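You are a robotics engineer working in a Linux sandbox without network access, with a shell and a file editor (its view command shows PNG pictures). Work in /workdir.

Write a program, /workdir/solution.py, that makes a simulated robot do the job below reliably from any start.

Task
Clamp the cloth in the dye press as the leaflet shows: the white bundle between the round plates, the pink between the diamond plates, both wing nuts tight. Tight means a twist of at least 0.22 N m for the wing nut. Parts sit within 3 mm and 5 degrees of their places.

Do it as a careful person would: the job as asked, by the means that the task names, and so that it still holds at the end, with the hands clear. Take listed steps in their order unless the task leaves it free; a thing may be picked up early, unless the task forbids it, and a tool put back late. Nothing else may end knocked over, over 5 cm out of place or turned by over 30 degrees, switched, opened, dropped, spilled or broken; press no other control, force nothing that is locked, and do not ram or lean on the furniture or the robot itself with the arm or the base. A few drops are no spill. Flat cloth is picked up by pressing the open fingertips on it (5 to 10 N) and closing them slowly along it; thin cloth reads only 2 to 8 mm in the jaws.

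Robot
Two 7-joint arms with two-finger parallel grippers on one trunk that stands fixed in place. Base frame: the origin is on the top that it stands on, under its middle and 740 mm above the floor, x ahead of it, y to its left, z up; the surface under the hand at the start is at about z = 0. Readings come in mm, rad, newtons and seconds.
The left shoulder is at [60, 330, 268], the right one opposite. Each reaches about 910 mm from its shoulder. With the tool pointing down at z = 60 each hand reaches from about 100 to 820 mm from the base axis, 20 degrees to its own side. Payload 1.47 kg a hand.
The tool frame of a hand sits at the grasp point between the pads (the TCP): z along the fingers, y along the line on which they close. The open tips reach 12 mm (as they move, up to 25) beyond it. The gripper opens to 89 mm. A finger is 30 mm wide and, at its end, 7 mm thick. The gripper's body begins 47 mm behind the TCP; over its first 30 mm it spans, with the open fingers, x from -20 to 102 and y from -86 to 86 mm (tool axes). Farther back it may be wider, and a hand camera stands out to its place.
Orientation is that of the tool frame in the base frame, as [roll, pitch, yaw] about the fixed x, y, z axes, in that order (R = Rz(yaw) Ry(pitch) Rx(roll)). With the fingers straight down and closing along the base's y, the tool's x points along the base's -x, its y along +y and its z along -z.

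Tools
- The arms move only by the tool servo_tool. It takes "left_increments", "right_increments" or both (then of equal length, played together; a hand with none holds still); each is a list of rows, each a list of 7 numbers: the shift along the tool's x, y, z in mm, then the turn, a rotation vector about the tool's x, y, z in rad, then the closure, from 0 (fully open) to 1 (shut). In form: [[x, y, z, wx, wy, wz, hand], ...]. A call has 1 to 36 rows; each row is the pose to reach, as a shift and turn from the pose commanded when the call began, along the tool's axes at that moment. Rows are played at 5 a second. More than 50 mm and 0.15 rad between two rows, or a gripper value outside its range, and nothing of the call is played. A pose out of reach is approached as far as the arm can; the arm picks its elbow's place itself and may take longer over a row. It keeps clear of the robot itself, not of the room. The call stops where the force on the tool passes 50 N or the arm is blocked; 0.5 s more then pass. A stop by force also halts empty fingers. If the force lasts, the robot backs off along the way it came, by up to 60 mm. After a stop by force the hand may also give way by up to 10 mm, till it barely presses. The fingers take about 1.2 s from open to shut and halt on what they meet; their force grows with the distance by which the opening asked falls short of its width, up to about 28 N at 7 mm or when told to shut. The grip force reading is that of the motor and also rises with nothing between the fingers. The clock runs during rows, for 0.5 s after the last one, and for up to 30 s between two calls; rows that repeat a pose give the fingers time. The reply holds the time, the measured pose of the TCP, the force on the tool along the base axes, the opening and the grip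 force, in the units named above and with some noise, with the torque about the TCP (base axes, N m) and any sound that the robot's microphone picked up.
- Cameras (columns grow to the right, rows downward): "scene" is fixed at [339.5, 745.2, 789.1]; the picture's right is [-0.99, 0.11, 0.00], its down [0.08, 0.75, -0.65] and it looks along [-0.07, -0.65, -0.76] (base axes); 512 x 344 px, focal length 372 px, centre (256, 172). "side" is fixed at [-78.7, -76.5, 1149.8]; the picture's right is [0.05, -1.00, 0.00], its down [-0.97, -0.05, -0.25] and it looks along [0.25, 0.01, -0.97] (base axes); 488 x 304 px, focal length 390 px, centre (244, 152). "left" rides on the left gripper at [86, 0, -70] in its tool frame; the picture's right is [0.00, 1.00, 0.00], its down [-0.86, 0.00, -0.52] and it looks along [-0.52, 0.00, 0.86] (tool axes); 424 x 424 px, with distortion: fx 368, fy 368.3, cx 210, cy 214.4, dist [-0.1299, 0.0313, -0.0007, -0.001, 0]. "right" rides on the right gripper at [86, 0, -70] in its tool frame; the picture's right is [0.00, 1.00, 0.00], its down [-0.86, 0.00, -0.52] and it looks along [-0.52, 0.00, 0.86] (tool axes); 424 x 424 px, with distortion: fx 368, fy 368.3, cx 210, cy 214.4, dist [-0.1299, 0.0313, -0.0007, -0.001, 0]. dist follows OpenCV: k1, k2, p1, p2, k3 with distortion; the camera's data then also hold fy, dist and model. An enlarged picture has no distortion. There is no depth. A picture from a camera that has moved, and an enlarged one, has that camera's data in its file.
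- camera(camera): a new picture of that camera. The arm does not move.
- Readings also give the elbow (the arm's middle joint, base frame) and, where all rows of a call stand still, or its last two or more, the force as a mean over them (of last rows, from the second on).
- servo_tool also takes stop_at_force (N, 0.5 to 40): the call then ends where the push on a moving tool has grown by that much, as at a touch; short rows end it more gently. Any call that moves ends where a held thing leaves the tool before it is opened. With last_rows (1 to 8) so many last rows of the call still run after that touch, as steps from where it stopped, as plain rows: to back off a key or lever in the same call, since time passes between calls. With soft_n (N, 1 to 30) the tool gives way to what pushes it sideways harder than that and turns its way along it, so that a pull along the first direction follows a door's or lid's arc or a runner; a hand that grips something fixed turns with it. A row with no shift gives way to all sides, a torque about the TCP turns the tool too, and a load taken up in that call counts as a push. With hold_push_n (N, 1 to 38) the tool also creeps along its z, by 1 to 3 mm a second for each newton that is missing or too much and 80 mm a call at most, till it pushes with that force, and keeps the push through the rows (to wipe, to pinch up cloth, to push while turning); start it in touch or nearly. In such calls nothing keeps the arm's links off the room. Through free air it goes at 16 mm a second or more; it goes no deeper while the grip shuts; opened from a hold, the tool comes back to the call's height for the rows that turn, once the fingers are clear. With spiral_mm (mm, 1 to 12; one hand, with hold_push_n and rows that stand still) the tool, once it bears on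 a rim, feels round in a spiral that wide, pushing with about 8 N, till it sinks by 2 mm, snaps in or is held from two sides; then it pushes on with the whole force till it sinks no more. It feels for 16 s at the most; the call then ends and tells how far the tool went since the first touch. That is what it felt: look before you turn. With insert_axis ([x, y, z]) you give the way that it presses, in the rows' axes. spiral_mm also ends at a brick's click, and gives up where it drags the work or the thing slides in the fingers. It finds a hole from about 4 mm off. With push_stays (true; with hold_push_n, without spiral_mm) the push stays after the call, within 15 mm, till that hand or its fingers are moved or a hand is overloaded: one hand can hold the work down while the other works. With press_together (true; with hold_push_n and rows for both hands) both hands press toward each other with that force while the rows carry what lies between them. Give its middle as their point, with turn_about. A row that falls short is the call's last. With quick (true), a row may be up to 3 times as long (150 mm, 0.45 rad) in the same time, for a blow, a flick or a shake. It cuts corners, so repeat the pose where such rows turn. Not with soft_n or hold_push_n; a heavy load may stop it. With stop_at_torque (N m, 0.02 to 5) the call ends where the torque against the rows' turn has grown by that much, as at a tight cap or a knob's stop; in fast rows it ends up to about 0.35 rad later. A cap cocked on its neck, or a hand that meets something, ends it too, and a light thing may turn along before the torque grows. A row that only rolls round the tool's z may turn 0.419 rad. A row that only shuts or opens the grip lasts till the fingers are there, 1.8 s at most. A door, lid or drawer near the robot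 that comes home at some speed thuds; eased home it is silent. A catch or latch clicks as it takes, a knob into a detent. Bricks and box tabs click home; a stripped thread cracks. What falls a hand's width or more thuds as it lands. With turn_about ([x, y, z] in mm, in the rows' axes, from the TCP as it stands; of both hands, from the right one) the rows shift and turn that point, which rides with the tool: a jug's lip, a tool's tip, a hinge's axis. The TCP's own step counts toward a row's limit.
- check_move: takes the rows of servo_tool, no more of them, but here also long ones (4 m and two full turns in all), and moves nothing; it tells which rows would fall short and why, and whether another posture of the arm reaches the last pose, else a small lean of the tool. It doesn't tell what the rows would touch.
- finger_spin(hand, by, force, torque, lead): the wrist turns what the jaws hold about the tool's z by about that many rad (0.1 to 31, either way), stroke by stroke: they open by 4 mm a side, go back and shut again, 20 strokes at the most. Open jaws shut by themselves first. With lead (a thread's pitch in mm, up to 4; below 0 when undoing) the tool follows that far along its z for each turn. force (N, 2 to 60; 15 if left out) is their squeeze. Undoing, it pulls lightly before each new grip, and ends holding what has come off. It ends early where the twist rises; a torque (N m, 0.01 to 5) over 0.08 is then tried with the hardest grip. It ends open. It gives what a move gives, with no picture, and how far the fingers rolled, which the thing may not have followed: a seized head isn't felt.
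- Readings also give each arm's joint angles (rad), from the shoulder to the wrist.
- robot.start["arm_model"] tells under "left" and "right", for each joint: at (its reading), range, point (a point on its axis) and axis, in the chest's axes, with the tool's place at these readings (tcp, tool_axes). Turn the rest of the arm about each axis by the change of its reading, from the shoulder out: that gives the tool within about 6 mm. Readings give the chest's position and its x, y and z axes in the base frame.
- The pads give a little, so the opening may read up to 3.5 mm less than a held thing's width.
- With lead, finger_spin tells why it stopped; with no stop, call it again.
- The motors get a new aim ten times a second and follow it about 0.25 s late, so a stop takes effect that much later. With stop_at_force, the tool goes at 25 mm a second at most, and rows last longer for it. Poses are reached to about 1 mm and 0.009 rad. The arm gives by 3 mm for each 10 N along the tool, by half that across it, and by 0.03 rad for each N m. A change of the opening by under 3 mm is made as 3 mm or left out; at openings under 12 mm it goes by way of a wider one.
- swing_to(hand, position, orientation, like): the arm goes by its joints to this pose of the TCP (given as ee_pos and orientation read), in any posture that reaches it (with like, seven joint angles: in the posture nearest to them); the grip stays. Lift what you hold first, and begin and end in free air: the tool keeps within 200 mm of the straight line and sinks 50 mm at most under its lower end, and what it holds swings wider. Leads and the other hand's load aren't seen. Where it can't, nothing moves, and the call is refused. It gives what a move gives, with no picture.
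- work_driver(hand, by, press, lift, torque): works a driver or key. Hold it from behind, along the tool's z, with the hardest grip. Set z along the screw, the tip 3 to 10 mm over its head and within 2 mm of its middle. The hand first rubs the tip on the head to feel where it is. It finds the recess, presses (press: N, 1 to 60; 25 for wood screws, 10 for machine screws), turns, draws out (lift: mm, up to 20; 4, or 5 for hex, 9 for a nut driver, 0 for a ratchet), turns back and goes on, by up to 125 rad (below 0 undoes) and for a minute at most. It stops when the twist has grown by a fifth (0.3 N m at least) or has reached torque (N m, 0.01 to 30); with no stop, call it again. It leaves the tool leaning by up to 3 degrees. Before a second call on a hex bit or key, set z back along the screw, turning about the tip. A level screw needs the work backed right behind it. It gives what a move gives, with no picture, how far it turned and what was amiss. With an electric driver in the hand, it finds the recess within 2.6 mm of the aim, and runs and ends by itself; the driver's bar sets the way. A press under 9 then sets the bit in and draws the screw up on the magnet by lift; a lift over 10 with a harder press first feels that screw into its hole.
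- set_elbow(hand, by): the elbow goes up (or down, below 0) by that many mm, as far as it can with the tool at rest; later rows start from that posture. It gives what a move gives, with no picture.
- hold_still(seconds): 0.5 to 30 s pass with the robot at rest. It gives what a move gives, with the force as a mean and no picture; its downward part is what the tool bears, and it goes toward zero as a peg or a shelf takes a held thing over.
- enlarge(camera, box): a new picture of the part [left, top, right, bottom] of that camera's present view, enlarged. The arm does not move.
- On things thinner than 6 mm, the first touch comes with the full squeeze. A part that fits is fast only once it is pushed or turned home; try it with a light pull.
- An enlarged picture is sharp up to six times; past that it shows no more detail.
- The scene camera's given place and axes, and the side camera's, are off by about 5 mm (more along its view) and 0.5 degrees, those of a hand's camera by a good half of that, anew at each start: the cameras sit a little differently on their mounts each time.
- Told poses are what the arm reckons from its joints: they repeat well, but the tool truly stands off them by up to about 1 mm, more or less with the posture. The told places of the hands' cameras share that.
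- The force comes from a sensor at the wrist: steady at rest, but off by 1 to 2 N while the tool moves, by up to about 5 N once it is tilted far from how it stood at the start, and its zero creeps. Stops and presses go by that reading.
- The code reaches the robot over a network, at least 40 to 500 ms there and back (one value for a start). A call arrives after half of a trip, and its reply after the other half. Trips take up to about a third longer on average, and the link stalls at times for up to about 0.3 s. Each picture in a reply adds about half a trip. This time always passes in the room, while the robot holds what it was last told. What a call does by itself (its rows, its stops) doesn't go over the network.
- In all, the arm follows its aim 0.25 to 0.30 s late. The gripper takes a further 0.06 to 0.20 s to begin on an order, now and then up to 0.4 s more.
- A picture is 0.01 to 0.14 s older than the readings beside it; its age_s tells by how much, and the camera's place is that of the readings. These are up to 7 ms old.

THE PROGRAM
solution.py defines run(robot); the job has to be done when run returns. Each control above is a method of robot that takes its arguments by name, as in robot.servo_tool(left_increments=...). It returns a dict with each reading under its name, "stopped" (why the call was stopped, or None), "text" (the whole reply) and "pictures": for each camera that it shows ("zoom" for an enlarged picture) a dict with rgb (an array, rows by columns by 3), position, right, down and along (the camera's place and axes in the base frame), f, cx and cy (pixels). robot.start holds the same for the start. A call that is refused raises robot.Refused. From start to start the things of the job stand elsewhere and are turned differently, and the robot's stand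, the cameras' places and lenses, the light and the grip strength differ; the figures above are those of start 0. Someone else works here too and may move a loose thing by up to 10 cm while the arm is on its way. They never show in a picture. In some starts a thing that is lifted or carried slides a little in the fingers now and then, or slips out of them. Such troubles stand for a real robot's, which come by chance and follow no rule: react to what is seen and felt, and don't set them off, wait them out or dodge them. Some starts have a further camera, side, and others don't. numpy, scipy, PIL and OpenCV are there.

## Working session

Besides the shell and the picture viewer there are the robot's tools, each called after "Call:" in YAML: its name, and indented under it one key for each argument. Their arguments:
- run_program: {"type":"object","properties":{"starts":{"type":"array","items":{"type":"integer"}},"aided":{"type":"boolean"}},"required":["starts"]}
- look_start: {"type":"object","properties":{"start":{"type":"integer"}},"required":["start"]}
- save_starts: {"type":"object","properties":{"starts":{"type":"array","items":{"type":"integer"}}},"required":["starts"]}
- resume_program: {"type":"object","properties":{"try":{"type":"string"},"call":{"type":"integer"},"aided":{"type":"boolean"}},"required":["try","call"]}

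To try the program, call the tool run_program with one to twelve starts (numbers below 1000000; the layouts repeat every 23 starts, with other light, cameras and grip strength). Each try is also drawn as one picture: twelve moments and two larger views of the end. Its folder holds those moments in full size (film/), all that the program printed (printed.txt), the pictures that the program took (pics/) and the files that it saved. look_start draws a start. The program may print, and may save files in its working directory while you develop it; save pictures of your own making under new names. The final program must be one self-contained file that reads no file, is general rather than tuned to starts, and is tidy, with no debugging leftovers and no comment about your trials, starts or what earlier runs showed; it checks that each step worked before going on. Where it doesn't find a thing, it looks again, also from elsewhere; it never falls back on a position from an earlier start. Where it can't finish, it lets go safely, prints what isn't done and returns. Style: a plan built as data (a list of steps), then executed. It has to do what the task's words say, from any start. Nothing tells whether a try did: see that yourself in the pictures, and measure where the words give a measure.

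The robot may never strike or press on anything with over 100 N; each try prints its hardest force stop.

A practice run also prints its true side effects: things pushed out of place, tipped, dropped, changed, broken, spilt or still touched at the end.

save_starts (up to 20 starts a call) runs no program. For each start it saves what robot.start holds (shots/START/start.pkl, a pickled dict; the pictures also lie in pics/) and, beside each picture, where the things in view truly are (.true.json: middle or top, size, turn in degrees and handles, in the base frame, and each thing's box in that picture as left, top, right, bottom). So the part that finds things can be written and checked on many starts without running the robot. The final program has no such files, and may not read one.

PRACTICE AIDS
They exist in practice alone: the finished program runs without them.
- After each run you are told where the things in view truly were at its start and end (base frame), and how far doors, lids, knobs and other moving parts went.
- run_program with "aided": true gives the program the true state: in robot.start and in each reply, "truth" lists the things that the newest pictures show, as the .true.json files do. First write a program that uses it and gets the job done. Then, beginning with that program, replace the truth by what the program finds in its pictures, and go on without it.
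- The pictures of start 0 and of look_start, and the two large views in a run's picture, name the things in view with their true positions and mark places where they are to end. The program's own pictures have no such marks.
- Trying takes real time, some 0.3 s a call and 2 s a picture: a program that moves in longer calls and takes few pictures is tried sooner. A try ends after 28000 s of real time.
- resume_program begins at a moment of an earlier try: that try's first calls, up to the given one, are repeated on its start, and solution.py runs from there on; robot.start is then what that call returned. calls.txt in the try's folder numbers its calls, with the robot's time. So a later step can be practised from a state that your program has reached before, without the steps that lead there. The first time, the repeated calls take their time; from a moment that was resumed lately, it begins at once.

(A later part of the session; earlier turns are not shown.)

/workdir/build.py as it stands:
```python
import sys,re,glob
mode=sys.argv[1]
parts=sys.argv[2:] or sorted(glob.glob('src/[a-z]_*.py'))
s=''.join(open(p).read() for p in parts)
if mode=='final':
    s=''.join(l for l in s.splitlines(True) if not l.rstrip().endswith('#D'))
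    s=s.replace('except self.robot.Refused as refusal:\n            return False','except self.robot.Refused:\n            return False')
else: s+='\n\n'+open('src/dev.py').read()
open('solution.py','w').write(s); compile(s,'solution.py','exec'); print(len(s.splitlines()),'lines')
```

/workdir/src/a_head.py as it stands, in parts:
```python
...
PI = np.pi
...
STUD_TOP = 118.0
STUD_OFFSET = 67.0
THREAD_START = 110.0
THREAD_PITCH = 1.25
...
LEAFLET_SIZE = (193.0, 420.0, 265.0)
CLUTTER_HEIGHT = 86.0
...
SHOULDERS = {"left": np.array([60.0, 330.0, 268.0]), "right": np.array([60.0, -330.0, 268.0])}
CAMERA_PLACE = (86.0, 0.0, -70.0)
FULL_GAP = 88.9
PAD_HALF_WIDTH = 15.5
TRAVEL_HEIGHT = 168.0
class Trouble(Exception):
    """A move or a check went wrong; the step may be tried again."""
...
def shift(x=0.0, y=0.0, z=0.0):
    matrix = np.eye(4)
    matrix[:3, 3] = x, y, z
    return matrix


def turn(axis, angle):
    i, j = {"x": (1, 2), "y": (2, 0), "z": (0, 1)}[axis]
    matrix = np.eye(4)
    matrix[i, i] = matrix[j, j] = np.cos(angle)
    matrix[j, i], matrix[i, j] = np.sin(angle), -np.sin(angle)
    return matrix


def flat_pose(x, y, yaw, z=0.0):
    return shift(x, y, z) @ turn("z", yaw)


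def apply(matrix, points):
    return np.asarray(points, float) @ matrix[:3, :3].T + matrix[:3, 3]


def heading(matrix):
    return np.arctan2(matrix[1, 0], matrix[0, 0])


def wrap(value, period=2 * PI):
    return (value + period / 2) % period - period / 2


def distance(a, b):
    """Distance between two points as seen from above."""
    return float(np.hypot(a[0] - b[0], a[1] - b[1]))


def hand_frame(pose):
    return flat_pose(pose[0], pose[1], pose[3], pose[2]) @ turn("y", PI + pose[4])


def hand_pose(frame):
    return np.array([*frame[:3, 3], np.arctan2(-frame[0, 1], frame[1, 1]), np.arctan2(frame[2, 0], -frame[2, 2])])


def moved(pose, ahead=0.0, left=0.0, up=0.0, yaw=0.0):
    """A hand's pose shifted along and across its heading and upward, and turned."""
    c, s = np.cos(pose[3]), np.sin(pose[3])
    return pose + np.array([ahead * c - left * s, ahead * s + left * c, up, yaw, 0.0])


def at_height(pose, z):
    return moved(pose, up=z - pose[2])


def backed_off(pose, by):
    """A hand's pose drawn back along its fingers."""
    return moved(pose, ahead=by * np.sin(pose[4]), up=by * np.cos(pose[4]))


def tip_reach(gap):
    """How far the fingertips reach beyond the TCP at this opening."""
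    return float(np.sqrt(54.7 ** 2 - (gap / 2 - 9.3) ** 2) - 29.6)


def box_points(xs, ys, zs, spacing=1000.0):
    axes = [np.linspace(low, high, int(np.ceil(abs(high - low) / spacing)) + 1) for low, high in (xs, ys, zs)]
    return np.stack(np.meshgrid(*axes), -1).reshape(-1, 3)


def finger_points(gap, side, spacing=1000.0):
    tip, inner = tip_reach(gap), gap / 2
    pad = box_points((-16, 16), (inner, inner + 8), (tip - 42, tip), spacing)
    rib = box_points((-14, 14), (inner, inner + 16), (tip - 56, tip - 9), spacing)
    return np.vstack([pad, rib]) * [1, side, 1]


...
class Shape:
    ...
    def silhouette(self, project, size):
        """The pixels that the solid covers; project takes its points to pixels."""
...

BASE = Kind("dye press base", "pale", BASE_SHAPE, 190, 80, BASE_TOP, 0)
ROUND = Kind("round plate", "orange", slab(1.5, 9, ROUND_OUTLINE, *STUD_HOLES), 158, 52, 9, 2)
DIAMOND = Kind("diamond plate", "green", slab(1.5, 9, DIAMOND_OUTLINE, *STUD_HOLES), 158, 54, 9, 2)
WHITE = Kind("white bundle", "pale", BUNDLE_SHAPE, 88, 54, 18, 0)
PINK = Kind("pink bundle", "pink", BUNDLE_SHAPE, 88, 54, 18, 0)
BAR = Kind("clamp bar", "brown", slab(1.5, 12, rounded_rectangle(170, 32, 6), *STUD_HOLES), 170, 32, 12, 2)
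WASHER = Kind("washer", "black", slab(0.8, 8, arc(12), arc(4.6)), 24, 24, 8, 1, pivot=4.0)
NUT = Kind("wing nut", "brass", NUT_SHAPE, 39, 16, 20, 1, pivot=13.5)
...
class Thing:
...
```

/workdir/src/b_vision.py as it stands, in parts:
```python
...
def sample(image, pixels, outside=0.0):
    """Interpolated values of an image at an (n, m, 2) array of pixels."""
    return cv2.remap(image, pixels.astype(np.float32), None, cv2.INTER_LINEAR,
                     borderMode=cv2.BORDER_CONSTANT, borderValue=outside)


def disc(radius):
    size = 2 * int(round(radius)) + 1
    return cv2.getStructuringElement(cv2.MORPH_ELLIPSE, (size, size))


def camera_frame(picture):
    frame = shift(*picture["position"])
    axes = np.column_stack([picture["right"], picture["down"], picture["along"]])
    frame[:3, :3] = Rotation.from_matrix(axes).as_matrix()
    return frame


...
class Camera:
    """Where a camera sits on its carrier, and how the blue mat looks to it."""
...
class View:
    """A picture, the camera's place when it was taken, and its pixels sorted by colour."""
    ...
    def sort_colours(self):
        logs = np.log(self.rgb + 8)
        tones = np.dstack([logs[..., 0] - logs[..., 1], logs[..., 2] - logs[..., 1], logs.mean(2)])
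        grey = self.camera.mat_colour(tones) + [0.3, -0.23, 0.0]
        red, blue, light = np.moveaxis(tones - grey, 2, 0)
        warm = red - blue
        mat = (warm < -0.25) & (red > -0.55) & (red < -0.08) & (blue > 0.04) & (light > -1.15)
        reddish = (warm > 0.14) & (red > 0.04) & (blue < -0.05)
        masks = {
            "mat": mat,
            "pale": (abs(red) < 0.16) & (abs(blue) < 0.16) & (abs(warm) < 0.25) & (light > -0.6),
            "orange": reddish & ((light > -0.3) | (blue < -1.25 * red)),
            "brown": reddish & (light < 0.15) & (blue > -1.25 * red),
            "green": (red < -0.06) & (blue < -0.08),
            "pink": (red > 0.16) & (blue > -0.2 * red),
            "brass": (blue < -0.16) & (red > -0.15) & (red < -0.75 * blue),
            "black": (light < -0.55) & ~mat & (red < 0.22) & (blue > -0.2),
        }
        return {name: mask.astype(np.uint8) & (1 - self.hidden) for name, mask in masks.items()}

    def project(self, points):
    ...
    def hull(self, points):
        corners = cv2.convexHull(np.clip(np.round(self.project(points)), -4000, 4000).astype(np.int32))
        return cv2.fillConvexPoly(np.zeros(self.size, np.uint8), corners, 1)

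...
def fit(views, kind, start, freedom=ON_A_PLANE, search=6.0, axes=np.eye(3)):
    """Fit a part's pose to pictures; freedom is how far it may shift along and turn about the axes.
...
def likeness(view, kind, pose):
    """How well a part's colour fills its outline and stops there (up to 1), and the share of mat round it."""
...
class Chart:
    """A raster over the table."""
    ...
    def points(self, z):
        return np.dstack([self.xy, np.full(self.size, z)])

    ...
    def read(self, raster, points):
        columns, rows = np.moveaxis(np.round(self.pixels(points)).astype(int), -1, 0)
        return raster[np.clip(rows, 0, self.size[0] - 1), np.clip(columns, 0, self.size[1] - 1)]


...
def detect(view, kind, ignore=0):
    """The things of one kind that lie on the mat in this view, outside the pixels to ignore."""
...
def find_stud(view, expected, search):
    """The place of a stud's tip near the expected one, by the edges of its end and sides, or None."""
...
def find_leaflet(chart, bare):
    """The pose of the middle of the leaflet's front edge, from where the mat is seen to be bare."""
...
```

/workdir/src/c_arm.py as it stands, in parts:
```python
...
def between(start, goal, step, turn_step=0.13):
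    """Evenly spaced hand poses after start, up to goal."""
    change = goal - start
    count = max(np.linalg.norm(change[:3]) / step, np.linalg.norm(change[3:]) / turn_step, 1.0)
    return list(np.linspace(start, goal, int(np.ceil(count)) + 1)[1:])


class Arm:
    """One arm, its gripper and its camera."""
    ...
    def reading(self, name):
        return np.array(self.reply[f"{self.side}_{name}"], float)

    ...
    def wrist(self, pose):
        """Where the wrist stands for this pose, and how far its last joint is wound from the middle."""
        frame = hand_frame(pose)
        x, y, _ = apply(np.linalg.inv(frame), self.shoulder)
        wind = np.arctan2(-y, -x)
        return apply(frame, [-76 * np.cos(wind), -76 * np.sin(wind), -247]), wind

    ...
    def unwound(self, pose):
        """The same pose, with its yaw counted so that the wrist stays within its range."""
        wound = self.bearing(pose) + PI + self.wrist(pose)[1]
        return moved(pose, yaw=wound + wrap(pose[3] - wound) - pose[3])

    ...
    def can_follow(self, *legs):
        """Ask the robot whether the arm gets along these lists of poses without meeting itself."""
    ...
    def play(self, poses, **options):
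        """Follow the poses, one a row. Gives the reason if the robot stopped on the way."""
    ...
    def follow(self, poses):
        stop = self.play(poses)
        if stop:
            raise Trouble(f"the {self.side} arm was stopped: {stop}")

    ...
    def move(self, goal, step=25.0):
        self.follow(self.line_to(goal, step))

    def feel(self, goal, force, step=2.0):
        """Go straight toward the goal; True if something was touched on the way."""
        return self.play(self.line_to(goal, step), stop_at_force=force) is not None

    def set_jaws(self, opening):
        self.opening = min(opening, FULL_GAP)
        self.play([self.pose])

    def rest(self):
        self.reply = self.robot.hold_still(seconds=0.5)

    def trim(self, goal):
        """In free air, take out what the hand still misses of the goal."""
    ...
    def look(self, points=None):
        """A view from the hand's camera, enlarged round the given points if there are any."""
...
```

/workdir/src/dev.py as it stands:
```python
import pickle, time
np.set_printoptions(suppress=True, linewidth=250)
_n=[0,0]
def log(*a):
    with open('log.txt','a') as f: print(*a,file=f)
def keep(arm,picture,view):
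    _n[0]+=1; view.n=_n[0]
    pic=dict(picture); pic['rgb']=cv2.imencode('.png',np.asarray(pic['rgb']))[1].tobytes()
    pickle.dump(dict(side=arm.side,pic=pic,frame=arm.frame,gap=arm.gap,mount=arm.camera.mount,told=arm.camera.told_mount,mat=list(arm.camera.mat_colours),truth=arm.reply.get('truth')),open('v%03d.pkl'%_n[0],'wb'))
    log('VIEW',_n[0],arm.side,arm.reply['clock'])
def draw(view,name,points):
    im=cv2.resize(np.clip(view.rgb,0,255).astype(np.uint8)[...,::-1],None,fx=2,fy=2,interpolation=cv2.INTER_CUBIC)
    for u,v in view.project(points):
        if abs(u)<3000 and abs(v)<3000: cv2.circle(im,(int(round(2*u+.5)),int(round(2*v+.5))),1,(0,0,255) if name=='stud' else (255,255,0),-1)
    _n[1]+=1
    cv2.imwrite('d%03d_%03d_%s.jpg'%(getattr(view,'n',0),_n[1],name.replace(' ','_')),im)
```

```bash
cd /workdir && cat > src/d_bench.py <<'E'
# --------------------------------------------------------------------------------------- the table

HAND_BODY = np.vstack([
    box_points((-28, 28), (-50, 50), (-140, -50), 19),      # housing
    box_points((-34, 34), (-34, 34), (-290, -140), 34),     # wrist
    box_points((74, 105), (-19, 19), (-99, -70), 19),       # camera
    box_points((40, 70), (0, 0), (-115, -100), 15),         # its strut
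    box_points((-60, -40), (-16, 16), (-121, -82), 20),     # plug
])


def knuckle_points(gap):
    line = np.linspace((0, gap / 2 + 16, tip_reach(gap) - 45), (0, min(gap / 2 + 47, 86), -55), 4)
    return np.vstack([(line + [x, 0, 0]) * [1, side, 1] for x in (-10, 10) for side in (-1, 1)])


class Relief:
    """The heights of what stands on the table, to keep a hand clear of it."""

    def __init__(self, chart, heights):
        self.chart, self.heights = chart, heights
        self.widened = cv2.dilate(heights, disc(2))
        self.room = cv2.distanceTransform((heights <= 0).astype(np.uint8), cv2.DIST_L2, 3) * chart.cell

    def clearance(self, arm, pose, gap, held=None):
        """How far the hand, and what it holds, could still sink from this pose."""
        frame = hand_frame(pose)
        fingers = apply(frame, np.vstack([finger_points(gap, side, 11) for side in (-1, 1)]))
        body = [apply(frame, HAND_BODY), apply(frame, knuckle_points(gap)), [arm.wrist(pose)[0] - [0, 0, 70]]]
        if held:
            body.append(apply(frame @ held.pose, held.kind.shape.points[::5]))
        body = np.vstack(body)
        return min((fingers[:, 2] - self.chart.read(self.heights, fingers)).min() - 1,
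                   (body[:, 2] - self.chart.read(self.widened, body)).min() - 3)


class Table:
    """What is known of the table: the loose parts, the press with its stack, and what is in the way."""

    def __init__(self):
        self.chart = Chart(4)
        self.bare = np.zeros(self.chart.size, np.uint8)
        self.leaflet = None
        self.press = None
        self.loose = []
        self.stacked = []       # with poses relative to the press

    def studs(self, z=STUD_TOP):
        return apply(self.press, [(-STUD_OFFSET, 0, z), (STUD_OFFSET, 0, z)])

    def note_bare(self, view):
        mat = cv2.morphologyEx(view.colours["mat"], cv2.MORPH_CLOSE, disc(1))
        self.bare |= sample(cv2.morphologyEx(mat, cv2.MORPH_OPEN, disc(3)), view.project(self.chart.points(0.0)))

    def note_parts(self, view, kinds, trust=1.0):
        """Add the parts that a view shows to the loose ones, and give them."""
        ignore = np.zeros(view.size, np.uint8)
        for part in self.stacked:
            ignore |= view.silhouette(part.kind.shape, self.press @ part.pose)
        seen = [thing for kind in kinds for thing in detect(view, kind, cv2.dilate(ignore, disc(3)))]
        for thing in seen:
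            log('seen', thing.kind.name, np.round(thing.middle, 1), round(np.degrees(heading(thing.pose)), 1), thing.upright, round(thing.score, 2))  #D
            thing.score *= trust
            same = [other for other in self.loose
                    if other.kind is thing.kind and distance(other.middle, thing.middle) < 0.9 * thing.kind.width]
            if trust >= 1 or all(other.score < thing.score for other in same):
                self.loose = [other for other in self.loose if other not in same] + [thing]
        return seen

    def forget(self, thing):
        self.loose = [other for other in self.loose if other is not thing]

    def relief(self, without=None, press=True):
        chart = self.chart
        depth, width, height = LEAFLET_SIZE
        x, y, _ = np.moveaxis(apply(np.linalg.inv(self.leaflet), chart.points(0.0)), 2, 0)
        heights = np.where((x > -4) & (abs(y) < width / 2 + 10), np.minimum(x * height / depth, height) + 12, 0)
        known = (x > -30) & (abs(y) < width / 2 + 30)
        columns = [(shoulder, 66, 16) for shoulder in SHOULDERS.values()]
        columns += [(shoulder, 46, 340) for shoulder in SHOULDERS.values()]
        columns += [((0, 0), 48, 110), ((-70, 0), 48, 600)]
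        for place, radius, top in columns:
            away = np.linalg.norm(chart.xy - place[:2], axis=2)
            heights = np.maximum(heights, top * (away < radius))
            known |= away < radius + 70
        things = self.loose + [Thing(BASE, self.press)]
        for thing in things:
            footprint = chart.footprint(thing.kind.shape, thing.pose)
            self.bare |= cv2.dilate(footprint, disc(3))
            if thing is not without and (press or thing.kind is not BASE):
                heights = np.maximum(heights, footprint * apply(thing.pose, thing.kind.shape.points)[:, 2].max())
        if press:
            x, y, _ = np.moveaxis(abs(apply(np.linalg.inv(self.press), chart.points(0.0))), 2, 0)
            top = max([part.pose[2, 3] + part.kind.height for part in self.stacked], default=0)
            heights = np.maximum(heights, np.maximum(top * ((x < 87) & (y < 29)),
                                                     STUD_TOP * (np.hypot(x - STUD_OFFSET, y) < 9)))
        clutter = cv2.morphologyEx(((self.bare == 0) & ~known).astype(np.uint8), cv2.MORPH_OPEN, disc(6))
        return Relief(chart, np.maximum(heights, clutter * CLUTTER_HEIGHT).astype(np.float32))


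# ------------------------------------------------------------------------------------------- grips

@dataclass(frozen=True)
class Grip:
    """A way to take a part: the hand's rough yaw, its tilt, and how far ahead of the part's middle."""
    yaw: float
    tilt: float = 0.0
    ahead: float = 0.0
    endwise: bool = False

    def width(self, kind):
        return kind.length if self.endwise else kind.width

    def opening(self, kind):
        return min(self.width(kind) + 13, FULL_GAP)

    def pose(self, thing):
        kind, yaw = thing.kind, self.yaw
        if kind is not WASHER or not thing.upright:
            yaw += wrap(heading(thing.pose) + self.endwise * PI / 2 - yaw, PI)
        x, y, _ = apply(thing.pose, [0, 0, kind.pivot])
        floor = thing.pose[2, 3] if thing.upright else apply(thing.pose, kind.shape.points)[:, 2].min()
        lowest = np.array([x, y, floor + (1.7 if kind.holes else 4.0), yaw, self.tilt])
        past_corner = 2 / np.tan(2 * self.tilt) if self.tilt else 0.0
        corner = shift(-np.sign(self.tilt) * PAD_HALF_WIDTH, 0, tip_reach(self.width(kind)))
        return hand_pose(hand_frame(moved(lowest, ahead=self.ahead + past_corner)) @ np.linalg.inv(corner))


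TILT_TO_TAKE, TILT_TO_STAND = 0.95, -0.42
BETWEEN_STUDS = -4.0    # grips this far toward the camera leave both studs clear of the hand


def grip_yaws(thing, endwise=False):
    if thing.kind is WASHER and thing.upright:
        return np.arange(0, 2 * PI, PI / 8)
    return heading(thing.pose) + endwise * PI / 2 + np.array([0, PI])


def fitting_grips(thing):
    """Grips with which a part can go straight onto the press."""
    ahead = 0.0 if thing.kind.pivot else BETWEEN_STUDS
    return [Grip(yaw, ahead=ahead) for yaw in grip_yaws(thing)] if thing.upright else []


def righting_grips(thing):
    """The grip with which a part that lies on its side can be stood up."""
    toward_top = np.arctan2(thing.pose[1, 2], thing.pose[0, 2])
    yaws = [toward_top] if thing.kind is NUT else [toward_top, toward_top + PI]
    return [] if thing.upright else [Grip(yaw, TILT_TO_TAKE, endwise=True) for yaw in yaws]


def shifting_grips(thing):
    """All grips that will do to move a part to a handier place."""
    kind = thing.kind
    ways = [True] if not thing.upright else [False, True] if kind is NUT else [False]
    offsets = [0.0] if kind.pivot else [0.0, -52.0, 52.0] if kind.holes else [0.0, -22.0, 22.0]
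    tilts = [0.0, 0.25, -0.25, 0.45, -0.45, 0.62, 0.8]
    return [Grip(yaw, tilt, ahead, endwise) for endwise in ways
            for yaw, tilt, ahead in product(grip_yaws(thing, endwise), tilts, offsets)]


def approach_to(pose):
    """The poses from which a hand looks at a part, from afar and from near, and the one where it grips."""
    return [at_height(backed_off(pose, 90), TRAVEL_HEIGHT), backed_off(pose, 38), pose]


E
cat > src/e_job.py <<'E'
# ----------------------------------------------------------------------------------------- the job

@dataclass(frozen=True)
class Step:
    title: str
    action: str
    kind: Kind = None
    level: float = 0.0      # height of the part's underside once it sits in the press
    stud: int = 0           # -1 or 1 for a part that goes on one stud

    @property
    def seat(self):
        return shift(self.stud * STUD_OFFSET, 0, self.level)


PLAN = [
    Step("look over the table", "survey"),
    Step("find the press and room to work round it", "prepare_press"),
    Step("first round plate", "fit_part", ROUND, 11),
    Step("white bundle", "fit_part", WHITE, 20),
    Step("second round plate", "fit_part", ROUND, 38),
    Step("first diamond plate", "fit_part", DIAMOND, 47),
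    Step("pink bundle", "fit_part", PINK, 56),
    Step("second diamond plate", "fit_part", DIAMOND, 74),
    Step("clamp bar", "fit_part", BAR, 83),
    Step("first washer", "fit_part", WASHER, 95, -1),
    Step("second washer", "fit_part", WASHER, 95, 1),
    Step("put on the first wing nut", "fit_part", NUT, THREAD_START, -1),
    Step("put on the second wing nut", "fit_part", NUT, THREAD_START, 1),
    Step("tighten the first wing nut", "tighten", NUT, 103, -1),
    Step("tighten the second wing nut", "tighten", NUT, 103, 1),
]

SURVEY_POSES = [(300, 520, 400, 1.3), (400, 520, 400, PI), (420, 150, 400, PI), (270, 150, 400, 0.0)]
SEARCH_POSES = [(330, 330, 330, PI), (330, 0, 330, 2.2), (170, 90, 330, 1.9), (200, 600, 330, -1.9),
                (400, 380, 330, -1.2)]
PARKING_POSE = (200, 680, 330, PI)
SPIN_OPENING = 52.0
ATTEMPTS = 6


def on_side_of(arm, x, y, z, yaw):
    return np.array([x, arm.outward * y, z, arm.outward * yaw, 0.0])


def around(points, radius):
    return (np.reshape(points, (-1, 1, 3)) + box_points(*[(-radius, radius)] * 3)).reshape(-1, 3)


def cheapest(options):
    """The options of finite cost, cheapest first and without their costs."""
    return [option[1:] for option in sorted((o for o in options if o[0] < np.inf), key=lambda o: o[0])]


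class Job:
    def __init__(self, robot):
        self.robot = robot
        self.arms = [Arm(robot, side) for side in SHOULDERS]
        self.working = None
        self.table = Table()

    # Getting about

    def use(self, arm):
        """Make this the arm that works, and park the other one."""
        if self.working not in (None, arm):
            self.travel(self.working, on_side_of(self.working, *PARKING_POSE))
        self.working = arm

    def way(self, arm, start, goal):
        """A route that passes over everything on the table."""
        if self.table.press is None:
            return arm.route(start, goal, 330.0)
        relief = self.table.relief()
        for level in np.arange(TRAVEL_HEIGHT, 400, 30):
            poses = arm.route(start, goal, level)
            across = [p for p in poses if min(distance(p, start), distance(p, goal)) > 1 or p[2] >= level]
            if all(relief.clearance(arm, pose, arm.gap, arm.held) > 6 for pose in across):
                break
        return poses

    def travel(self, arm, goal):
        poses = self.way(arm, arm.pose, goal)
        if not arm.can_follow(poses):
            middle = arm.unwound(on_side_of(arm, 350, 250, 330, PI))
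            detour = self.way(arm, arm.pose, middle) + self.way(arm, middle, goal)
            if not arm.can_follow(detour):
                raise Trouble(f"the {arm.side} arm finds no way")
            poses = detour
        arm.follow(poses)

    def can_visit(self, arm, *visits):
        """Whether the arm can go through each list of poses in turn, coming back to its first pose."""
        legs, here = [], arm.pose
        for first, *rest in visits:
            legs.append(self.way(arm, here, first))
            here = legs[-1][-1]
            legs += [[moved(pose, yaw=here[3] - first[3])] for pose in rest + rest[-2::-1] + [first]]
        return arm.can_follow(*legs)

    def cost(self, arm, poses, gap, relief):
        """How awkward these poses are for the arm; infinite if one is out of reach or meets something."""
        strain = max(arm.strain(pose) for pose in poses)
        if strain == np.inf or any(relief.clearance(arm, pose, gap) < 0 for pose in poses):
            return np.inf
        return strain

    def go_and_see(self, arm, points, lowest=200.0):
        """Bring the hand to a place nearby from which its camera sees all these points."""
        lens, here, middle, relief = arm.lens, arm.pose, points.mean(0), self.table.relief()
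        blind = lens.hull(finger_points(arm.gap, 1)) | lens.hull(finger_points(arm.gap, -1))
        if arm.held:
            blind |= lens.silhouette(arm.held.kind.shape, arm.held.pose)
        blind = cv2.dilate(blind, disc(8), borderValue=1)
        options = []
        for turned, z, left, slope in product(np.arange(-7, 9) * PI / 8, lowest + np.arange(0, 161, 40),
                                              (0, -60, 60, -110, 110), (0.25, 0.37, 0.5)):
            pose = moved(np.array([*middle[:2], z, here[3] + turned, 0.0]), left=left,
                         ahead=CAMERA_PLACE[0] - slope * (z - CAMERA_PLACE[2] - middle[2]))
            pixels = lens.project(apply(np.linalg.inv(hand_frame(pose)), points))
            if not sample(blind, pixels[None], outside=1).any():
                effort = abs(arm.unwound(pose)[3] - here[3]) + z / 100 + abs(left) / 100 + distance(pose, here) / 300
                options.append((effort + self.cost(arm, [moved(pose, up=-10)], arm.gap, relief), pose))
        for pose, in cheapest(options)[:40:4]:
            poses = self.way(arm, here, pose)
            if arm.can_follow(poses):
                return arm.follow(poses)
        raise Trouble("no place to look from")

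    # Finding things

    def wanted(self):
        """How many of each kind are still to go onto the press."""
        kinds = [step.kind for step in PLAN if step.action == "fit_part"][len(self.table.stacked):]
        return {kind: kinds.count(kind) for kind in kinds}

    def keep_likeliest(self):
        best_first = sorted(self.table.loose, key=lambda thing: -thing.score)
        self.table.loose = [thing for kind, count in self.wanted().items()
                            for thing in [thing for thing in best_first if thing.kind is kind][:count]]

    def fixed_views(self):
        for name in ("scene", "side"):
            if name in self.robot.start["pictures"]:
                picture = self.robot.camera(camera=name)["pictures"][name]
                yield View(picture, Camera(camera_frame(picture)))

    def tour(self, poses):
        """Views from these poses by the one arm, and from their mirror images by the other."""
        for arm in sorted(self.arms, key=lambda arm: arm is not self.working):
            self.use(arm)
            for pose in poses:
                route = self.way(arm, arm.pose, on_side_of(arm, *pose))
                if arm.can_follow(route):
                    arm.follow(route)
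                    yield arm.look()

    def survey(self, step):
        table = self.table
        for arm in sorted(self.arms, key=lambda arm: -arm.outward * arm.pose[1]):
            arm.follow(arm.route(arm.pose, on_side_of(arm, *SURVEY_POSES[0]), 400.0))
        for view in self.tour(SURVEY_POSES):
            table.note_bare(view)
            table.note_parts(view, [BASE, *self.wanted()], trust=0.95)
        table.leaflet = find_leaflet(table.chart, table.bare)
        bases = [thing for thing in table.loose if thing.kind is BASE]
        if not bases:
            bases = [thing for view in self.tour(SEARCH_POSES) for thing in detect(view, BASE)]
        if not bases:
            raise Trouble("the press is not to be seen")
        table.press = max(bases, key=lambda thing: thing.score).pose
        self.keep_likeliest()
        log('SURVEY', [(t.kind.name, np.round(t.middle).tolist(), round(t.score, 2)) for t in table.loose]); cv2.imwrite('relief.png', (np.sqrt(table.relief().heights) * 13).clip(0, 255).astype(np.uint8)); pickle.dump((table.bare, table.leaflet), open('table.pkl', 'wb'))  #D

    def search(self, kind):
        """Look all over the table for a part of this kind."""
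        for views, trust in ((self.tour(SURVEY_POSES[::-1]), 0.95), (self.tour(SEARCH_POSES), 0.95),
                             (self.fixed_views(), 0.8)):
            for view in views:
                if self.table.note_parts(view, [kind], trust):
                    return
        raise Trouble(f"no {kind.name} is to be seen")

    def measure_press(self, arm):
        """Fix the press's pose by the tips of both studs. Gives the view that showed them."""
        table = self.table
        for height in (300.0, 380.0, None):
            self.go_and_see(arm, around(table.studs(), 7))
            view = arm.look(np.vstack([around(table.studs(), 16), table.studs(40.0)]))
            tips = [find_stud(view, stud, 6.0) for stud in table.studs()]
            if all(tip is not None for tip in tips) and abs(distance(*tips) - 2 * STUD_OFFSET) < 1.5:
                (x, y, _), (dx, dy, _) = np.mean(tips, axis=0), tips[1] - tips[0]
                table.press = flat_pose(x, y, np.arctan2(dy, dx))
                log('PRESS', arm.side, round(x, 2), round(y, 2), round(np.degrees(np.arctan2(dy, dx)), 2), round(distance(*tips), 2))  #D
                return view
            if height:
                self.go_and_see(arm, apply(table.press, BASE.shape.points[::10]), height)
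                bases = detect(arm.look(), BASE)
                if bases:
                    pose = max(bases, key=lambda thing: thing.score).pose
                    table.press = pose @ turn("z", PI * (pose[:3, 0] @ table.press[:3, 0] < 0))
        raise Trouble("the studs of the press are not to be seen")

    # Room round the press

    def sweeps(self, stud, relief):
        """Ways to turn a nut on this stud, best first: the arm, the yaw to start at and the stroke."""
        yaws, options = np.arange(0, 2 * PI, PI / 12), []
        for arm in self.arms:
            costs = [self.cost(arm, [np.array([*stud[:2], z, yaw, 0.0]) for z in (120, TRAVEL_HEIGHT)],
                               SPIN_OPENING, relief) for yaw in yaws]
            for first, count in product(range(len(yaws)), (12, 6)):
                wind = arm.wrist(np.array([*stud[:2], 120, yaws[first], 0.0]))[1]
                stroke = count * PI / 12
                if wind - stroke > -PI:
                    effort = abs(wind - stroke / 2) / 5 + 3 * (stroke < PI) + 0.2 * (arm is not self.working)
                    options.append((effort + max(costs[first - k] for k in range(count + 1)), arm, yaws[first], stroke))
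        return cheapest(options)

    def prepare_press(self, step):
        """Measure the press, and slide it a little if a stud stands too near something to work there."""
        table = self.table
        self.use(min(self.arms, key=lambda arm: abs(distance(arm.shoulder, table.press[:3, 3]) - 420)
                     + 100 * (arm is not self.working)))
        self.measure_press(self.working)
        relief = table.relief(press=False)
        if all(self.sweeps(stud, relief) for stud in table.studs()):
            return
        for length, angle in product((24, 32, 40), np.arange(0, 2 * PI, PI / 8)):
            slide = length * np.array([np.cos(angle), np.sin(angle), 0])
            room = table.chart.read(relief.room, apply(table.press, BASE.shape.points) + slide).min()
            if room >= 8 and all(self.sweeps(stud + share * slide, relief)
                                 for stud in table.studs() for share in (0.85, 1.0)):
                self.slide_press(slide, relief)
                self.measure_press(self.working)
                return
        raise Trouble("there is no room to work round the press")

    def slide_press(self, slide, relief):
        base = Thing(BASE, self.table.press)
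        offset = np.r_[slide, 0, 0]
        options = []
        for arm, yaw in product(self.arms, grip_yaws(base)):
            pose = Grip(yaw, ahead=-19.0).pose(base)
            options.append((self.cost(arm, [pose, pose + offset], FULL_GAP, relief), arm, pose))
        for arm, pose in cheapest(options):
            self.use(arm)
            if self.can_visit(arm, [at_height(pose, TRAVEL_HEIGHT), pose, pose + offset]):
                arm.opening = FULL_GAP
                self.travel(arm, at_height(pose, TRAVEL_HEIGHT))
                arm.move(at_height(pose, 70))
                if arm.feel(pose, 4.0, 4.0):
                    raise Trouble("the hand met the press")
                arm.set_jaws(0.0)
                arm.feel(pose + offset, 25.0, 3.0)
                self.let_go(arm)
                return
        raise Trouble("the press can't be slid to where there is room")

    # Taking a part

    def seatings(self, arm, step, in_hand, relief):
        """The poses of the hand that put a part, held like this, in its place; best first, with their costs."""
        options = []
        for yaw in np.arange(0, 2 * PI, PI / 8 if step.kind.pivot else PI):
            pose = hand_pose(self.table.press @ step.seat @ turn("z", yaw) @ np.linalg.inv(in_hand))
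            cost = self.cost(arm, [pose, at_height(pose, TRAVEL_HEIGHT)], step.kind.width + 12, relief)
            options.append((cost + abs(arm.wrist(pose)[1]) / 10, pose))
        return sorted((option for option in options if option[0] < np.inf), key=lambda option: option[0])

    def seating_costs(self, step):
        """For each arm that can put this step's part in its place: the cost, and the pose there."""
        model = Thing(step.kind, np.eye(4))
        in_hand = np.linalg.inv(hand_frame(fitting_grips(model)[0].pose(model)))
        relief = self.table.relief(press=False)
        return {arm: found[0] for arm in self.arms if (found := self.seatings(arm, step, in_hand, relief))}

    def grip_cost(self, arm, thing, grip, relief):
        poses = approach_to(grip.pose(thing))
        awkward = 2 * abs(grip.tilt) + abs(grip.ahead) / 60 + abs(arm.wrist(poses[0])[1]) / 10
        return awkward + self.cost(arm, poses, grip.opening(thing.kind), relief)

    def handy_places(self, arm, held, z, tilt, relief, fitters=()):
        """Poses of the hand that set a held part down in the open, where one of the fitters can go on with it."""
        chart, origin = self.table.chart, self.table.press[:3, 3]
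        spots = box_points((120, 460), (-480, 480), (0, 0), 20)
        room = chart.read(relief.room, spots)
        costs = np.linalg.norm(spots - origin, axis=1) / 6 - np.minimum(room, 70)
        costs += abs(np.linalg.norm(spots[:, :2] - arm.shoulder[:2], axis=1) - 350) / 4
        gap = held.kind.length + 13 if held.kind.pivot else held.kind.width + 13
        for spot in spots[[index for index in np.argsort(costs) if room[index] > held.kind.width / 2 + 12]][:150]:
            options = []
            for yaw in np.arange(0, 2 * PI, PI / 6):
                pose = np.array([0, 0, z, yaw, tilt])
                pose[:2] = spot[:2] - apply(hand_frame(pose), held.middle)[:2]
                after = Thing(held.kind, hand_frame(pose) @ held.pose)
                if after.upright:
                    after.pose = flat_pose(*spot[:2], heading(after.pose))
                if chart.read(relief.room, apply(after.pose, held.kind.shape.points)).min() < 12:
                    continue
                cost = self.cost(arm, approach_to(moved(pose, up=1)), gap, relief)
                if cost < 1 and fitters:
                    takers = product(fitters, fitting_grips(after)[::3 if after.kind is WASHER else 1])
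                    takers = [*takers, *product(self.arms, righting_grips(after))]
                    cost += min(self.cost(taker, approach_to(grip.pose(after)), gap + 8, relief)
                                for taker, grip in takers)
                if cost < 1:
                    options.append((cost + abs(arm.wrist(pose)[1]) / 5, pose))
            yield from (pose for pose, in cheapest(options)[:1])

    def choose_move(self, step):
        """The next move toward having this step's part in a hand.

        Gives the arm, the part, the grip, and where to set the part down, or None if it can go onto the press.
        """
        table, fitters = self.table, self.seating_costs(step)
        if not fitters:
            raise Trouble("neither arm gets to the press")
        things = [thing for thing in table.loose if thing.kind is step.kind]
        reliefs = {thing: table.relief(without=thing) for thing in things}

        def ranked(grips, extra):
            return cheapest((extra[arm] + 0.3 * (arm is not self.working) + 3 * (1 - thing.score)
                             + distance(thing.middle, table.press[:3, 3]) / 500
                             + self.grip_cost(arm, thing, grip, reliefs[thing]), arm, thing, grip)
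                            for thing in things for grip in grips(thing) for arm in extra)

        for arm, thing, grip in ranked(fitting_grips, {arm: fitters[arm][0] for arm in fitters})[:8]:
            self.use(arm)
            seat = fitters[arm][1]
            if self.can_visit(arm, approach_to(grip.pose(thing)), [at_height(seat, TRAVEL_HEIGHT), seat]):
                return arm, thing, grip, None
        either = dict.fromkeys(self.arms, 0.0)
        for arm, thing, grip in ranked(righting_grips, either) + ranked(shifting_grips, either)[:20]:
            pose = grip.pose(thing)
            self.use(arm)
            if not self.can_visit(arm, approach_to(pose)):
                continue
            held = Thing(thing.kind, np.linalg.inv(hand_frame(pose)) @ thing.pose)
            down = Grip(grip.yaw, TILT_TO_STAND, endwise=True).pose(thing) if grip.tilt == TILT_TO_TAKE else pose
            for place in islice(self.handy_places(arm, held, down[2], down[4], reliefs[thing], fitters), 0, 9, 3):
                if self.can_visit(arm, approach_to(pose), approach_to(place)):
                    return arm, thing, grip, place
        for thing in things:
            table.forget(thing)
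        raise Trouble(f"the {step.kind.name} is out of reach")

    def recognise(self, view, thing):
        """Bring a part's pose up to date from a view; False if it is no longer there."""
        pose, support = fit([view], thing.kind, thing.pose, search=4.0)
        filled, _ = likeness(view, thing.kind, pose)
        log('recognise', thing.kind.name, np.round(pose[:3, 3], 2), np.round(pose[:3, 3] - thing.pose[:3, 3], 2), round(np.degrees(heading(pose)), 1), round(support, 2), round(filled, 2)); draw(view, thing.kind.name, apply(pose, thing.kind.shape.points))  #D
        if support + filled < 1.25:
            return False
        thing.pose = pose
        return True

    def pick(self, arm, thing, grip):
        """Take a part. False if it turns out to lie elsewhere or otherwise, so that a new choice is needed."""
        table, kind = self.table, thing.kind
        log('PICK', arm.side, kind.name, np.round(thing.middle), grip)  #D
        arm.opening = grip.opening(kind)
        self.travel(arm, approach_to(grip.pose(thing))[0])
        view = arm.look()
        table.forget(thing)
        seen = table.note_parts(view, self.wanted())
        same = [other for other in seen if other.kind is kind and distance(other.middle, thing.middle) < 12]
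        if same:
            turned = abs(wrap(grip.pose(same[0])[3] - grip.pose(thing)[3]))
            if same[0].pose[:3, 2] @ thing.pose[:3, 2] < 0.95 or turned > 0.3:
                return False
            thing = same[0]
        present = bool(same) or self.recognise(view, thing)
        table.forget(thing)
        if present:
            arm.move(approach_to(grip.pose(thing))[1], 35.0)
            present = self.recognise(arm.look(around(thing.middle, 22) if kind.pivot else None), thing)
        if not present:
            if not any(other.kind is kind and distance(other.middle, thing.middle) < 130 for other in table.loose):
                self.look_round(arm, kind, thing.middle)
            return False
        pose = grip.pose(thing)
        arm.move(backed_off(pose, 26))
        if arm.feel(pose, 5.0, 5.0) and arm.frame[2, 3] > pose[2] + 2:
            raise Trouble(f"the fingers met something above the {kind.name}")
        arm.set_jaws(0.0 if kind.holes else kind.width - 9)
        arm.rest()
        log('gripped', arm.gap, arm.reading('finger_force'), arm.reading('ft_force'))  #D
        if not 10 < arm.gap < grip.width(kind) + 4 or arm.gap < arm.opening + 1.5:
            raise Trouble(f"the fingers missed the {kind.name}")
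        arm.held = Thing(kind, np.linalg.inv(arm.frame) @ thing.pose)
        arm.held.pose[1, 3] -= arm.held.middle[1]
        far, near, _ = approach_to(arm.pose)
        arm.follow(between(arm.pose, near, 13.0) + between(near, far, 30.0))
        return True

    def look_round(self, arm, kind, place):
        """Look for a part near where it was last known to be."""
        self.go_and_see(arm, np.r_[place[:2], 0] + box_points((-90, 90), (-90, 90), (0, 0)), 280.0)
        self.table.note_parts(arm.look(), self.wanted())
        self.keep_likeliest()

    def let_go(self, arm):
        arm.held = None
        arm.set_jaws(max(arm.gap + 12, arm.opening))
        arm.aim = arm.frame
        far, near, here = approach_to(arm.pose)
        if here[2] < TRAVEL_HEIGHT - 1:
            arm.follow(between(here, near, 13.0) + between(near, at_height(far, max(far[2], near[2])), 35.0))

    def set_down(self, arm, place):
        log('SETDOWN', np.round(place, 2))  #D
        far, near, _ = approach_to(place)
        self.travel(arm, far)
        arm.move(moved(place, up=near[2] - place[2]), 30.0)
        if not (arm.feel(moved(place, up=4), 3.0, 5.0) or arm.feel(moved(place, up=-6), 2.5, 1.2)):
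            raise Trouble("the table was not felt")
        thing = Thing(arm.held.kind, arm.frame @ arm.held.pose)
        if thing.upright:
            thing.pose = flat_pose(*thing.pose[:2, 3], heading(thing.pose))
        self.table.loose.append(thing)
        self.let_go(arm)

    def fetch(self, step):
        """Get this step's part into a hand that can put it in its place. Gives the arm."""
        for _ in range(10):
            if not any(thing.kind is step.kind for thing in self.table.loose):
                self.search(step.kind)
            arm, thing, grip, place = self.choose_move(step)
            if self.pick(arm, thing, grip):
                if place is None:
                    return arm
                self.set_down(arm, place)
        raise Trouble(f"the {step.kind.name} could not be taken")

    # Putting a part on the press

    def sight(self, arm, step):
        """From just beside the part's place, see how it sits in the fingers and where the nearest stud is."""
        table, kind = self.table, step.kind
        relief = table.relief(press=False)
        seatings = self.seatings(arm, step, arm.held.pose, relief)
        asides = [(36, 0), (30, -25), (30, 25)] if kind.pivot else [(0, -36), (0, 36)]
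        options = cheapest((3 * cost + self.cost(arm, [pose], arm.gap, relief) + distance(pose, arm.pose) / 500, pose)
                           for cost, seat in seatings
                           for pose in (moved(at_height(seat, TRAVEL_HEIGHT), *aside) for aside in asides))
        if not options:
            raise Trouble(f"the {kind.name} can't be brought to the press like this")
        self.travel(arm, options[0][0])
        camera = apply(arm.frame, CAMERA_PLACE)
        stud = table.studs()[(step.stud + 1) // 2] if step.stud else min(table.studs(), key=lambda s: distance(s, camera))
        close_up = np.vstack([around(stud, 14), around(apply(arm.frame, arm.held.middle), 20)])
        view = arm.look(close_up if kind.pivot else None)
        frame = view.carrier
        pose, _ = fit([view], kind, frame @ arm.held.pose, (8, 2, 0.3, 0, 0.01, 0.1), 8.0, frame[:3, :3])
        pose, support = fit([view], kind, pose, (4, 2, 1.0, 0, 0.05, 0.1), 3.0, frame[:3, :3])
        _h = np.linalg.inv(frame) @ pose; log('INHAND', kind.name, np.round(_h[:3, 3], 2), 'change', np.round(_h[:3, 3] - arm.held.pose[:3, 3], 2), np.round(Rotation.from_matrix(_h[:3, :3] @ arm.held.pose[:3, :3].T).as_rotvec(), 3), round(support, 2), np.round(likeness(view, kind, pose), 2)); draw(view, 'held', apply(pose, kind.shape.points))  #D
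        if support < 0.4:
            raise Trouble(f"the {kind.name} does not sit in the fingers as it should")
        arm.held.pose = np.linalg.inv(frame) @ pose
        tip = find_stud(view, stud, 4.0)
        if tip is None or distance(tip, stud) > 2.5:
            return None
        table.press = shift(*(tip - stud)) @ table.press
        yaws = np.arange(0, 2 * PI, PI / 8 if kind.pivot else PI)
        poses = [hand_pose(table.press @ step.seat @ turn("z", yaw) @ np.linalg.inv(arm.held.pose)) for yaw in yaws]
        return min(poses, key=lambda pose: abs(wrap(pose[3] - arm.pose[3])))

    def lower(self, arm, step, seat):
        """Lower the held part to its place; False if it doesn't get past the tips of the studs."""
        entry = seat[2] + (STUD_TOP - step.level if step.kind.holes else 8)
        arm.move(at_height(seat, arm.pose[2]), 15.0)
        arm.move(at_height(seat, entry + 4), 10.0 if step.kind.holes else 25.0)
        arm.trim(at_height(seat, entry + 4))
        seat = at_height(arm.pose, seat[2])
        free = arm.reading("ft_force")
        stages = [(entry - 6, 1.2), (seat[2] + 4, 5.0), (seat[2] - 4, 1.2)]
        for _ in range(5):
            any(arm.feel(at_height(seat, z), 4.0, pace) for z, pace in stages if z < arm.pose[2] - 1)
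            push = arm.reading("ft_force") - free
            log('LOWER', step.title, 'left', round(arm.frame[2, 3] - seat[2], 2), 'entry', round(arm.frame[2, 3] - entry, 2), push)  #D
            if arm.frame[2, 3] < seat[2] + 2:
                return True
            seat[:2] = arm.frame[:2, 3] + np.clip(0.15 * push[:2], -0.6, 0.6)
        arm.move(at_height(arm.pose, TRAVEL_HEIGHT), 8.0)
        return False

    def place(self, arm, step):
        measured = step.kind.holes < 2
        for _ in range(4):
            if not measured:
                self.measure_press(arm)
            seat = self.sight(arm, step)
            if seat is not None and self.lower(arm, step, seat):
                return self.let_go(arm)
            measured = False
        raise Trouble(f"the {step.kind.name} does not go onto the press")

    def seen_in_place(self, arm, step):
        """The step's part as it is seen on the press, or None if it is not there."""
        view, kind = self.measure_press(arm), step.kind
        best = None
        for yaw in np.arange(0, PI, PI / 12 if kind is NUT else PI):
            pose, support = fit([view], kind, self.table.press @ step.seat @ turn("z", yaw), search=2 if kind.holes else 6)
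            core = (view.silhouette(kind.shape, pose) > 0) & (view.hidden == 0)
            score = support + view.colours[kind.colour][core].sum() / max(core.sum(), 1)
            if best is None or score > best.score:
                best = Thing(kind, pose, score)
        _o = np.linalg.inv(self.table.press @ step.seat) @ best.pose; log('INPLACE', step.title, np.round(_o[:3, 3], 2), round(np.degrees(heading(_o)), 1), round(best.score, 2)); draw(view, 'placed', apply(best.pose, kind.shape.points))  #D
        return best if best.score > 1.2 else None

    def fit_part(self, step):
        arm = self.fetch(step)
        self.place(arm, step)
        part = self.seen_in_place(arm, step)
        if part is None:
            raise Trouble(f"the {step.kind.name} is not on the press")
        self.table.stacked.append(Thing(step.kind, np.linalg.inv(self.table.press) @ part.pose))

    # Tightening

    def tighten(self, step):
        table = self.table
        nut = next(part for part in table.stacked if part.kind is NUT and part.pose[0, 3] * step.stud > 0)
        stud = apply(table.press @ step.seat, [0, 0, 0])
        arm, yaw, stroke = self.sweeps(stud, table.relief(press=False))[0]
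        self.use(arm)
        arm.opening = SPIN_OPENING
        self.measure_press(arm)
        stud = apply(table.press @ step.seat, [0, 0, 0])
        start = arm.unwound(np.array([*stud[:2], nut.pose[2, 3] + tip_reach(16) + 2, yaw, 0.0]))
        behind = (start[3] - heading(table.press @ nut.pose)) % stroke
        self.travel(arm, at_height(moved(start, yaw=-behind), TRAVEL_HEIGHT))
        arm.feel(moved(start, yaw=-behind), 4.0, 5.0)
        arm.trim(moved(start, yaw=-behind))
        start[:2] = arm.pose[:2]
        for count in range(30):
            arm.set_jaws(0.0)
            if arm.play(between(arm.pose, moved(start, yaw=-stroke), 1.0, 0.27), stop_at_torque=0.1):
                break
            arm.set_jaws(SPIN_OPENING)
            arm.follow(between(arm.pose, start, 1.0, 0.4))
            start[2] = max(start[2] - THREAD_PITCH * stroke / (2 * PI), step.level + tip_reach(16) + 2)
            arm.move(start)
        for _ in range(40):
            arm.rest()
            log('TORQUE', count, round(hand_pose(arm.frame)[3], 3), arm.reading('moment'), arm.reading('ft_force'), arm.gap, [(k, v) for k, v in arm.reply.items() if 'sound' in k or 'mean' in k])  #D
            if abs(arm.reading("moment")[2]) > 0.36:
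                break
            arm.play([moved(arm.pose, yaw=-0.04)])
        arm.opening = SPIN_OPENING
        self.let_go(arm)

    # Running the plan

    def recover(self):
        raise SystemExit

    def carry_out(self, plan):
        for index, step in enumerate(plan):
            for _ in range(ATTEMPTS):
                try:
                    log('STEP', step.title, max(a.reply['clock'] for a in self.arms), round(time.process_time()), time.strftime('%X'))  #D
                    getattr(self, step.action)(step)
                    break
                except Trouble as trouble:
                    log('TROUBLE', trouble)  #D
                    print(f"{step.title}: {trouble}")
                    return


def run(robot):
    Job(robot).carry_out(PLAN)
E
python3 - <<'E'
import re
p='/workdir/src/b_vision.py'; s=open(p).read()
s=s.replace('''            "mat": mat,\n''','''            "mat": mat,\n            "any": ~mat & (light > -0.7),\n'''); open(p,'w').write(s)
p='/workdir/src/a_head.py'; s=open(p).read()
s=s.replace('"dye press base", "pale"','"dye press base", "any"'); open(p,'w').write(s)
E
python3 build.py dev
```

```text
1528 lines
```

Call:
run_program:
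  starts: [12]

```text
start 12: the program ran to its end; ended at 4 s after 1 calls; force stops 0; side effects: none; picture: runs/008_start12/film.png
truly, at the start (base frame, mm): dye press base middle [211.0, -13.0, 59.0], turned -75.0 degrees; round plate middle [214.0, 189.0, 5.0], turned -91.0 degrees; white cloth bundle middle [353.0, 354.0, 9.0], turned 104.0 degrees; round plate middle [334.0, 205.0, 5.0], turned -104.0 degrees; diamond plate middle [189.0, -221.0, 5.0], turned -119.0 degrees; pink cloth bundle middle [376.0, -397.0, 9.0], turned -125.0 degrees; diamond plate middle [330.0, -209.0, 5.0], turned -100.0 degrees; clamp bar middle [377.0, 18.0, 6.0], turned -92.0 degrees; thick washer middle [51.0, 137.0, 4.0], turned 173.0 degrees; thick washer middle [82.0, -35.0, 4.0], turned 44.0 degrees; wing nut middle [314.0, 18.0, 10.0], turned 19.0 degrees; wing nut middle [316.0, -50.0, 10.0], turned 20.0 degrees; leaflet middle [564.0, 89.0, 133.0], turned -104.0 degrees; sealed dye tub middle [515.0, 380.0, 42.0], turned -101.0 degrees; sealed dye tub middle [515.0, -380.0, 42.0], turned -74.0 degrees
truly, at the end (base frame, mm): dye press base middle [211.0, -13.0, 59.0], turned -75.0 degrees; round plate middle [214.0, 189.0, 5.0], turned -91.0 degrees; white cloth bundle middle [353.0, 354.0, 9.0], turned 104.0 degrees; round plate middle [334.0, 205.0, 5.0], turned -104.0 degrees; diamond plate middle [189.0, -221.0, 5.0], turned -119.0 degrees; pink cloth bundle middle [376.0, -397.0, 9.0], turned -125.0 degrees; diamond plate middle [330.0, -209.0, 5.0], turned -100.0 degrees; clamp bar middle [377.0, 18.0, 6.0], turned -92.0 degrees; thick washer middle [51.0, 137.0, 4.0], turned 173.0 degrees; thick washer middle [82.0, -35.0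, 4.0], turned 44.0 degrees; wing nut middle [314.0, 18.0, 10.0], turned 19.0 degrees; wing nut middle [316.0, -50.0, 10.0], turned 20.0 degrees; leaflet middle [564.0, 89.0, 133.0], turned -104.0 degrees; sealed dye tub middle [515.0, -380.0, 42.0], turned -74.0 degrees; sealed dye tub middle [515.0, 380.0, 42.0], turned -101.0 degrees; sealed dye tub middle [355.0, -550.0, 42.0], turned -83.0 degrees
look over the table: the right arm was stopped: the arm fell short
```

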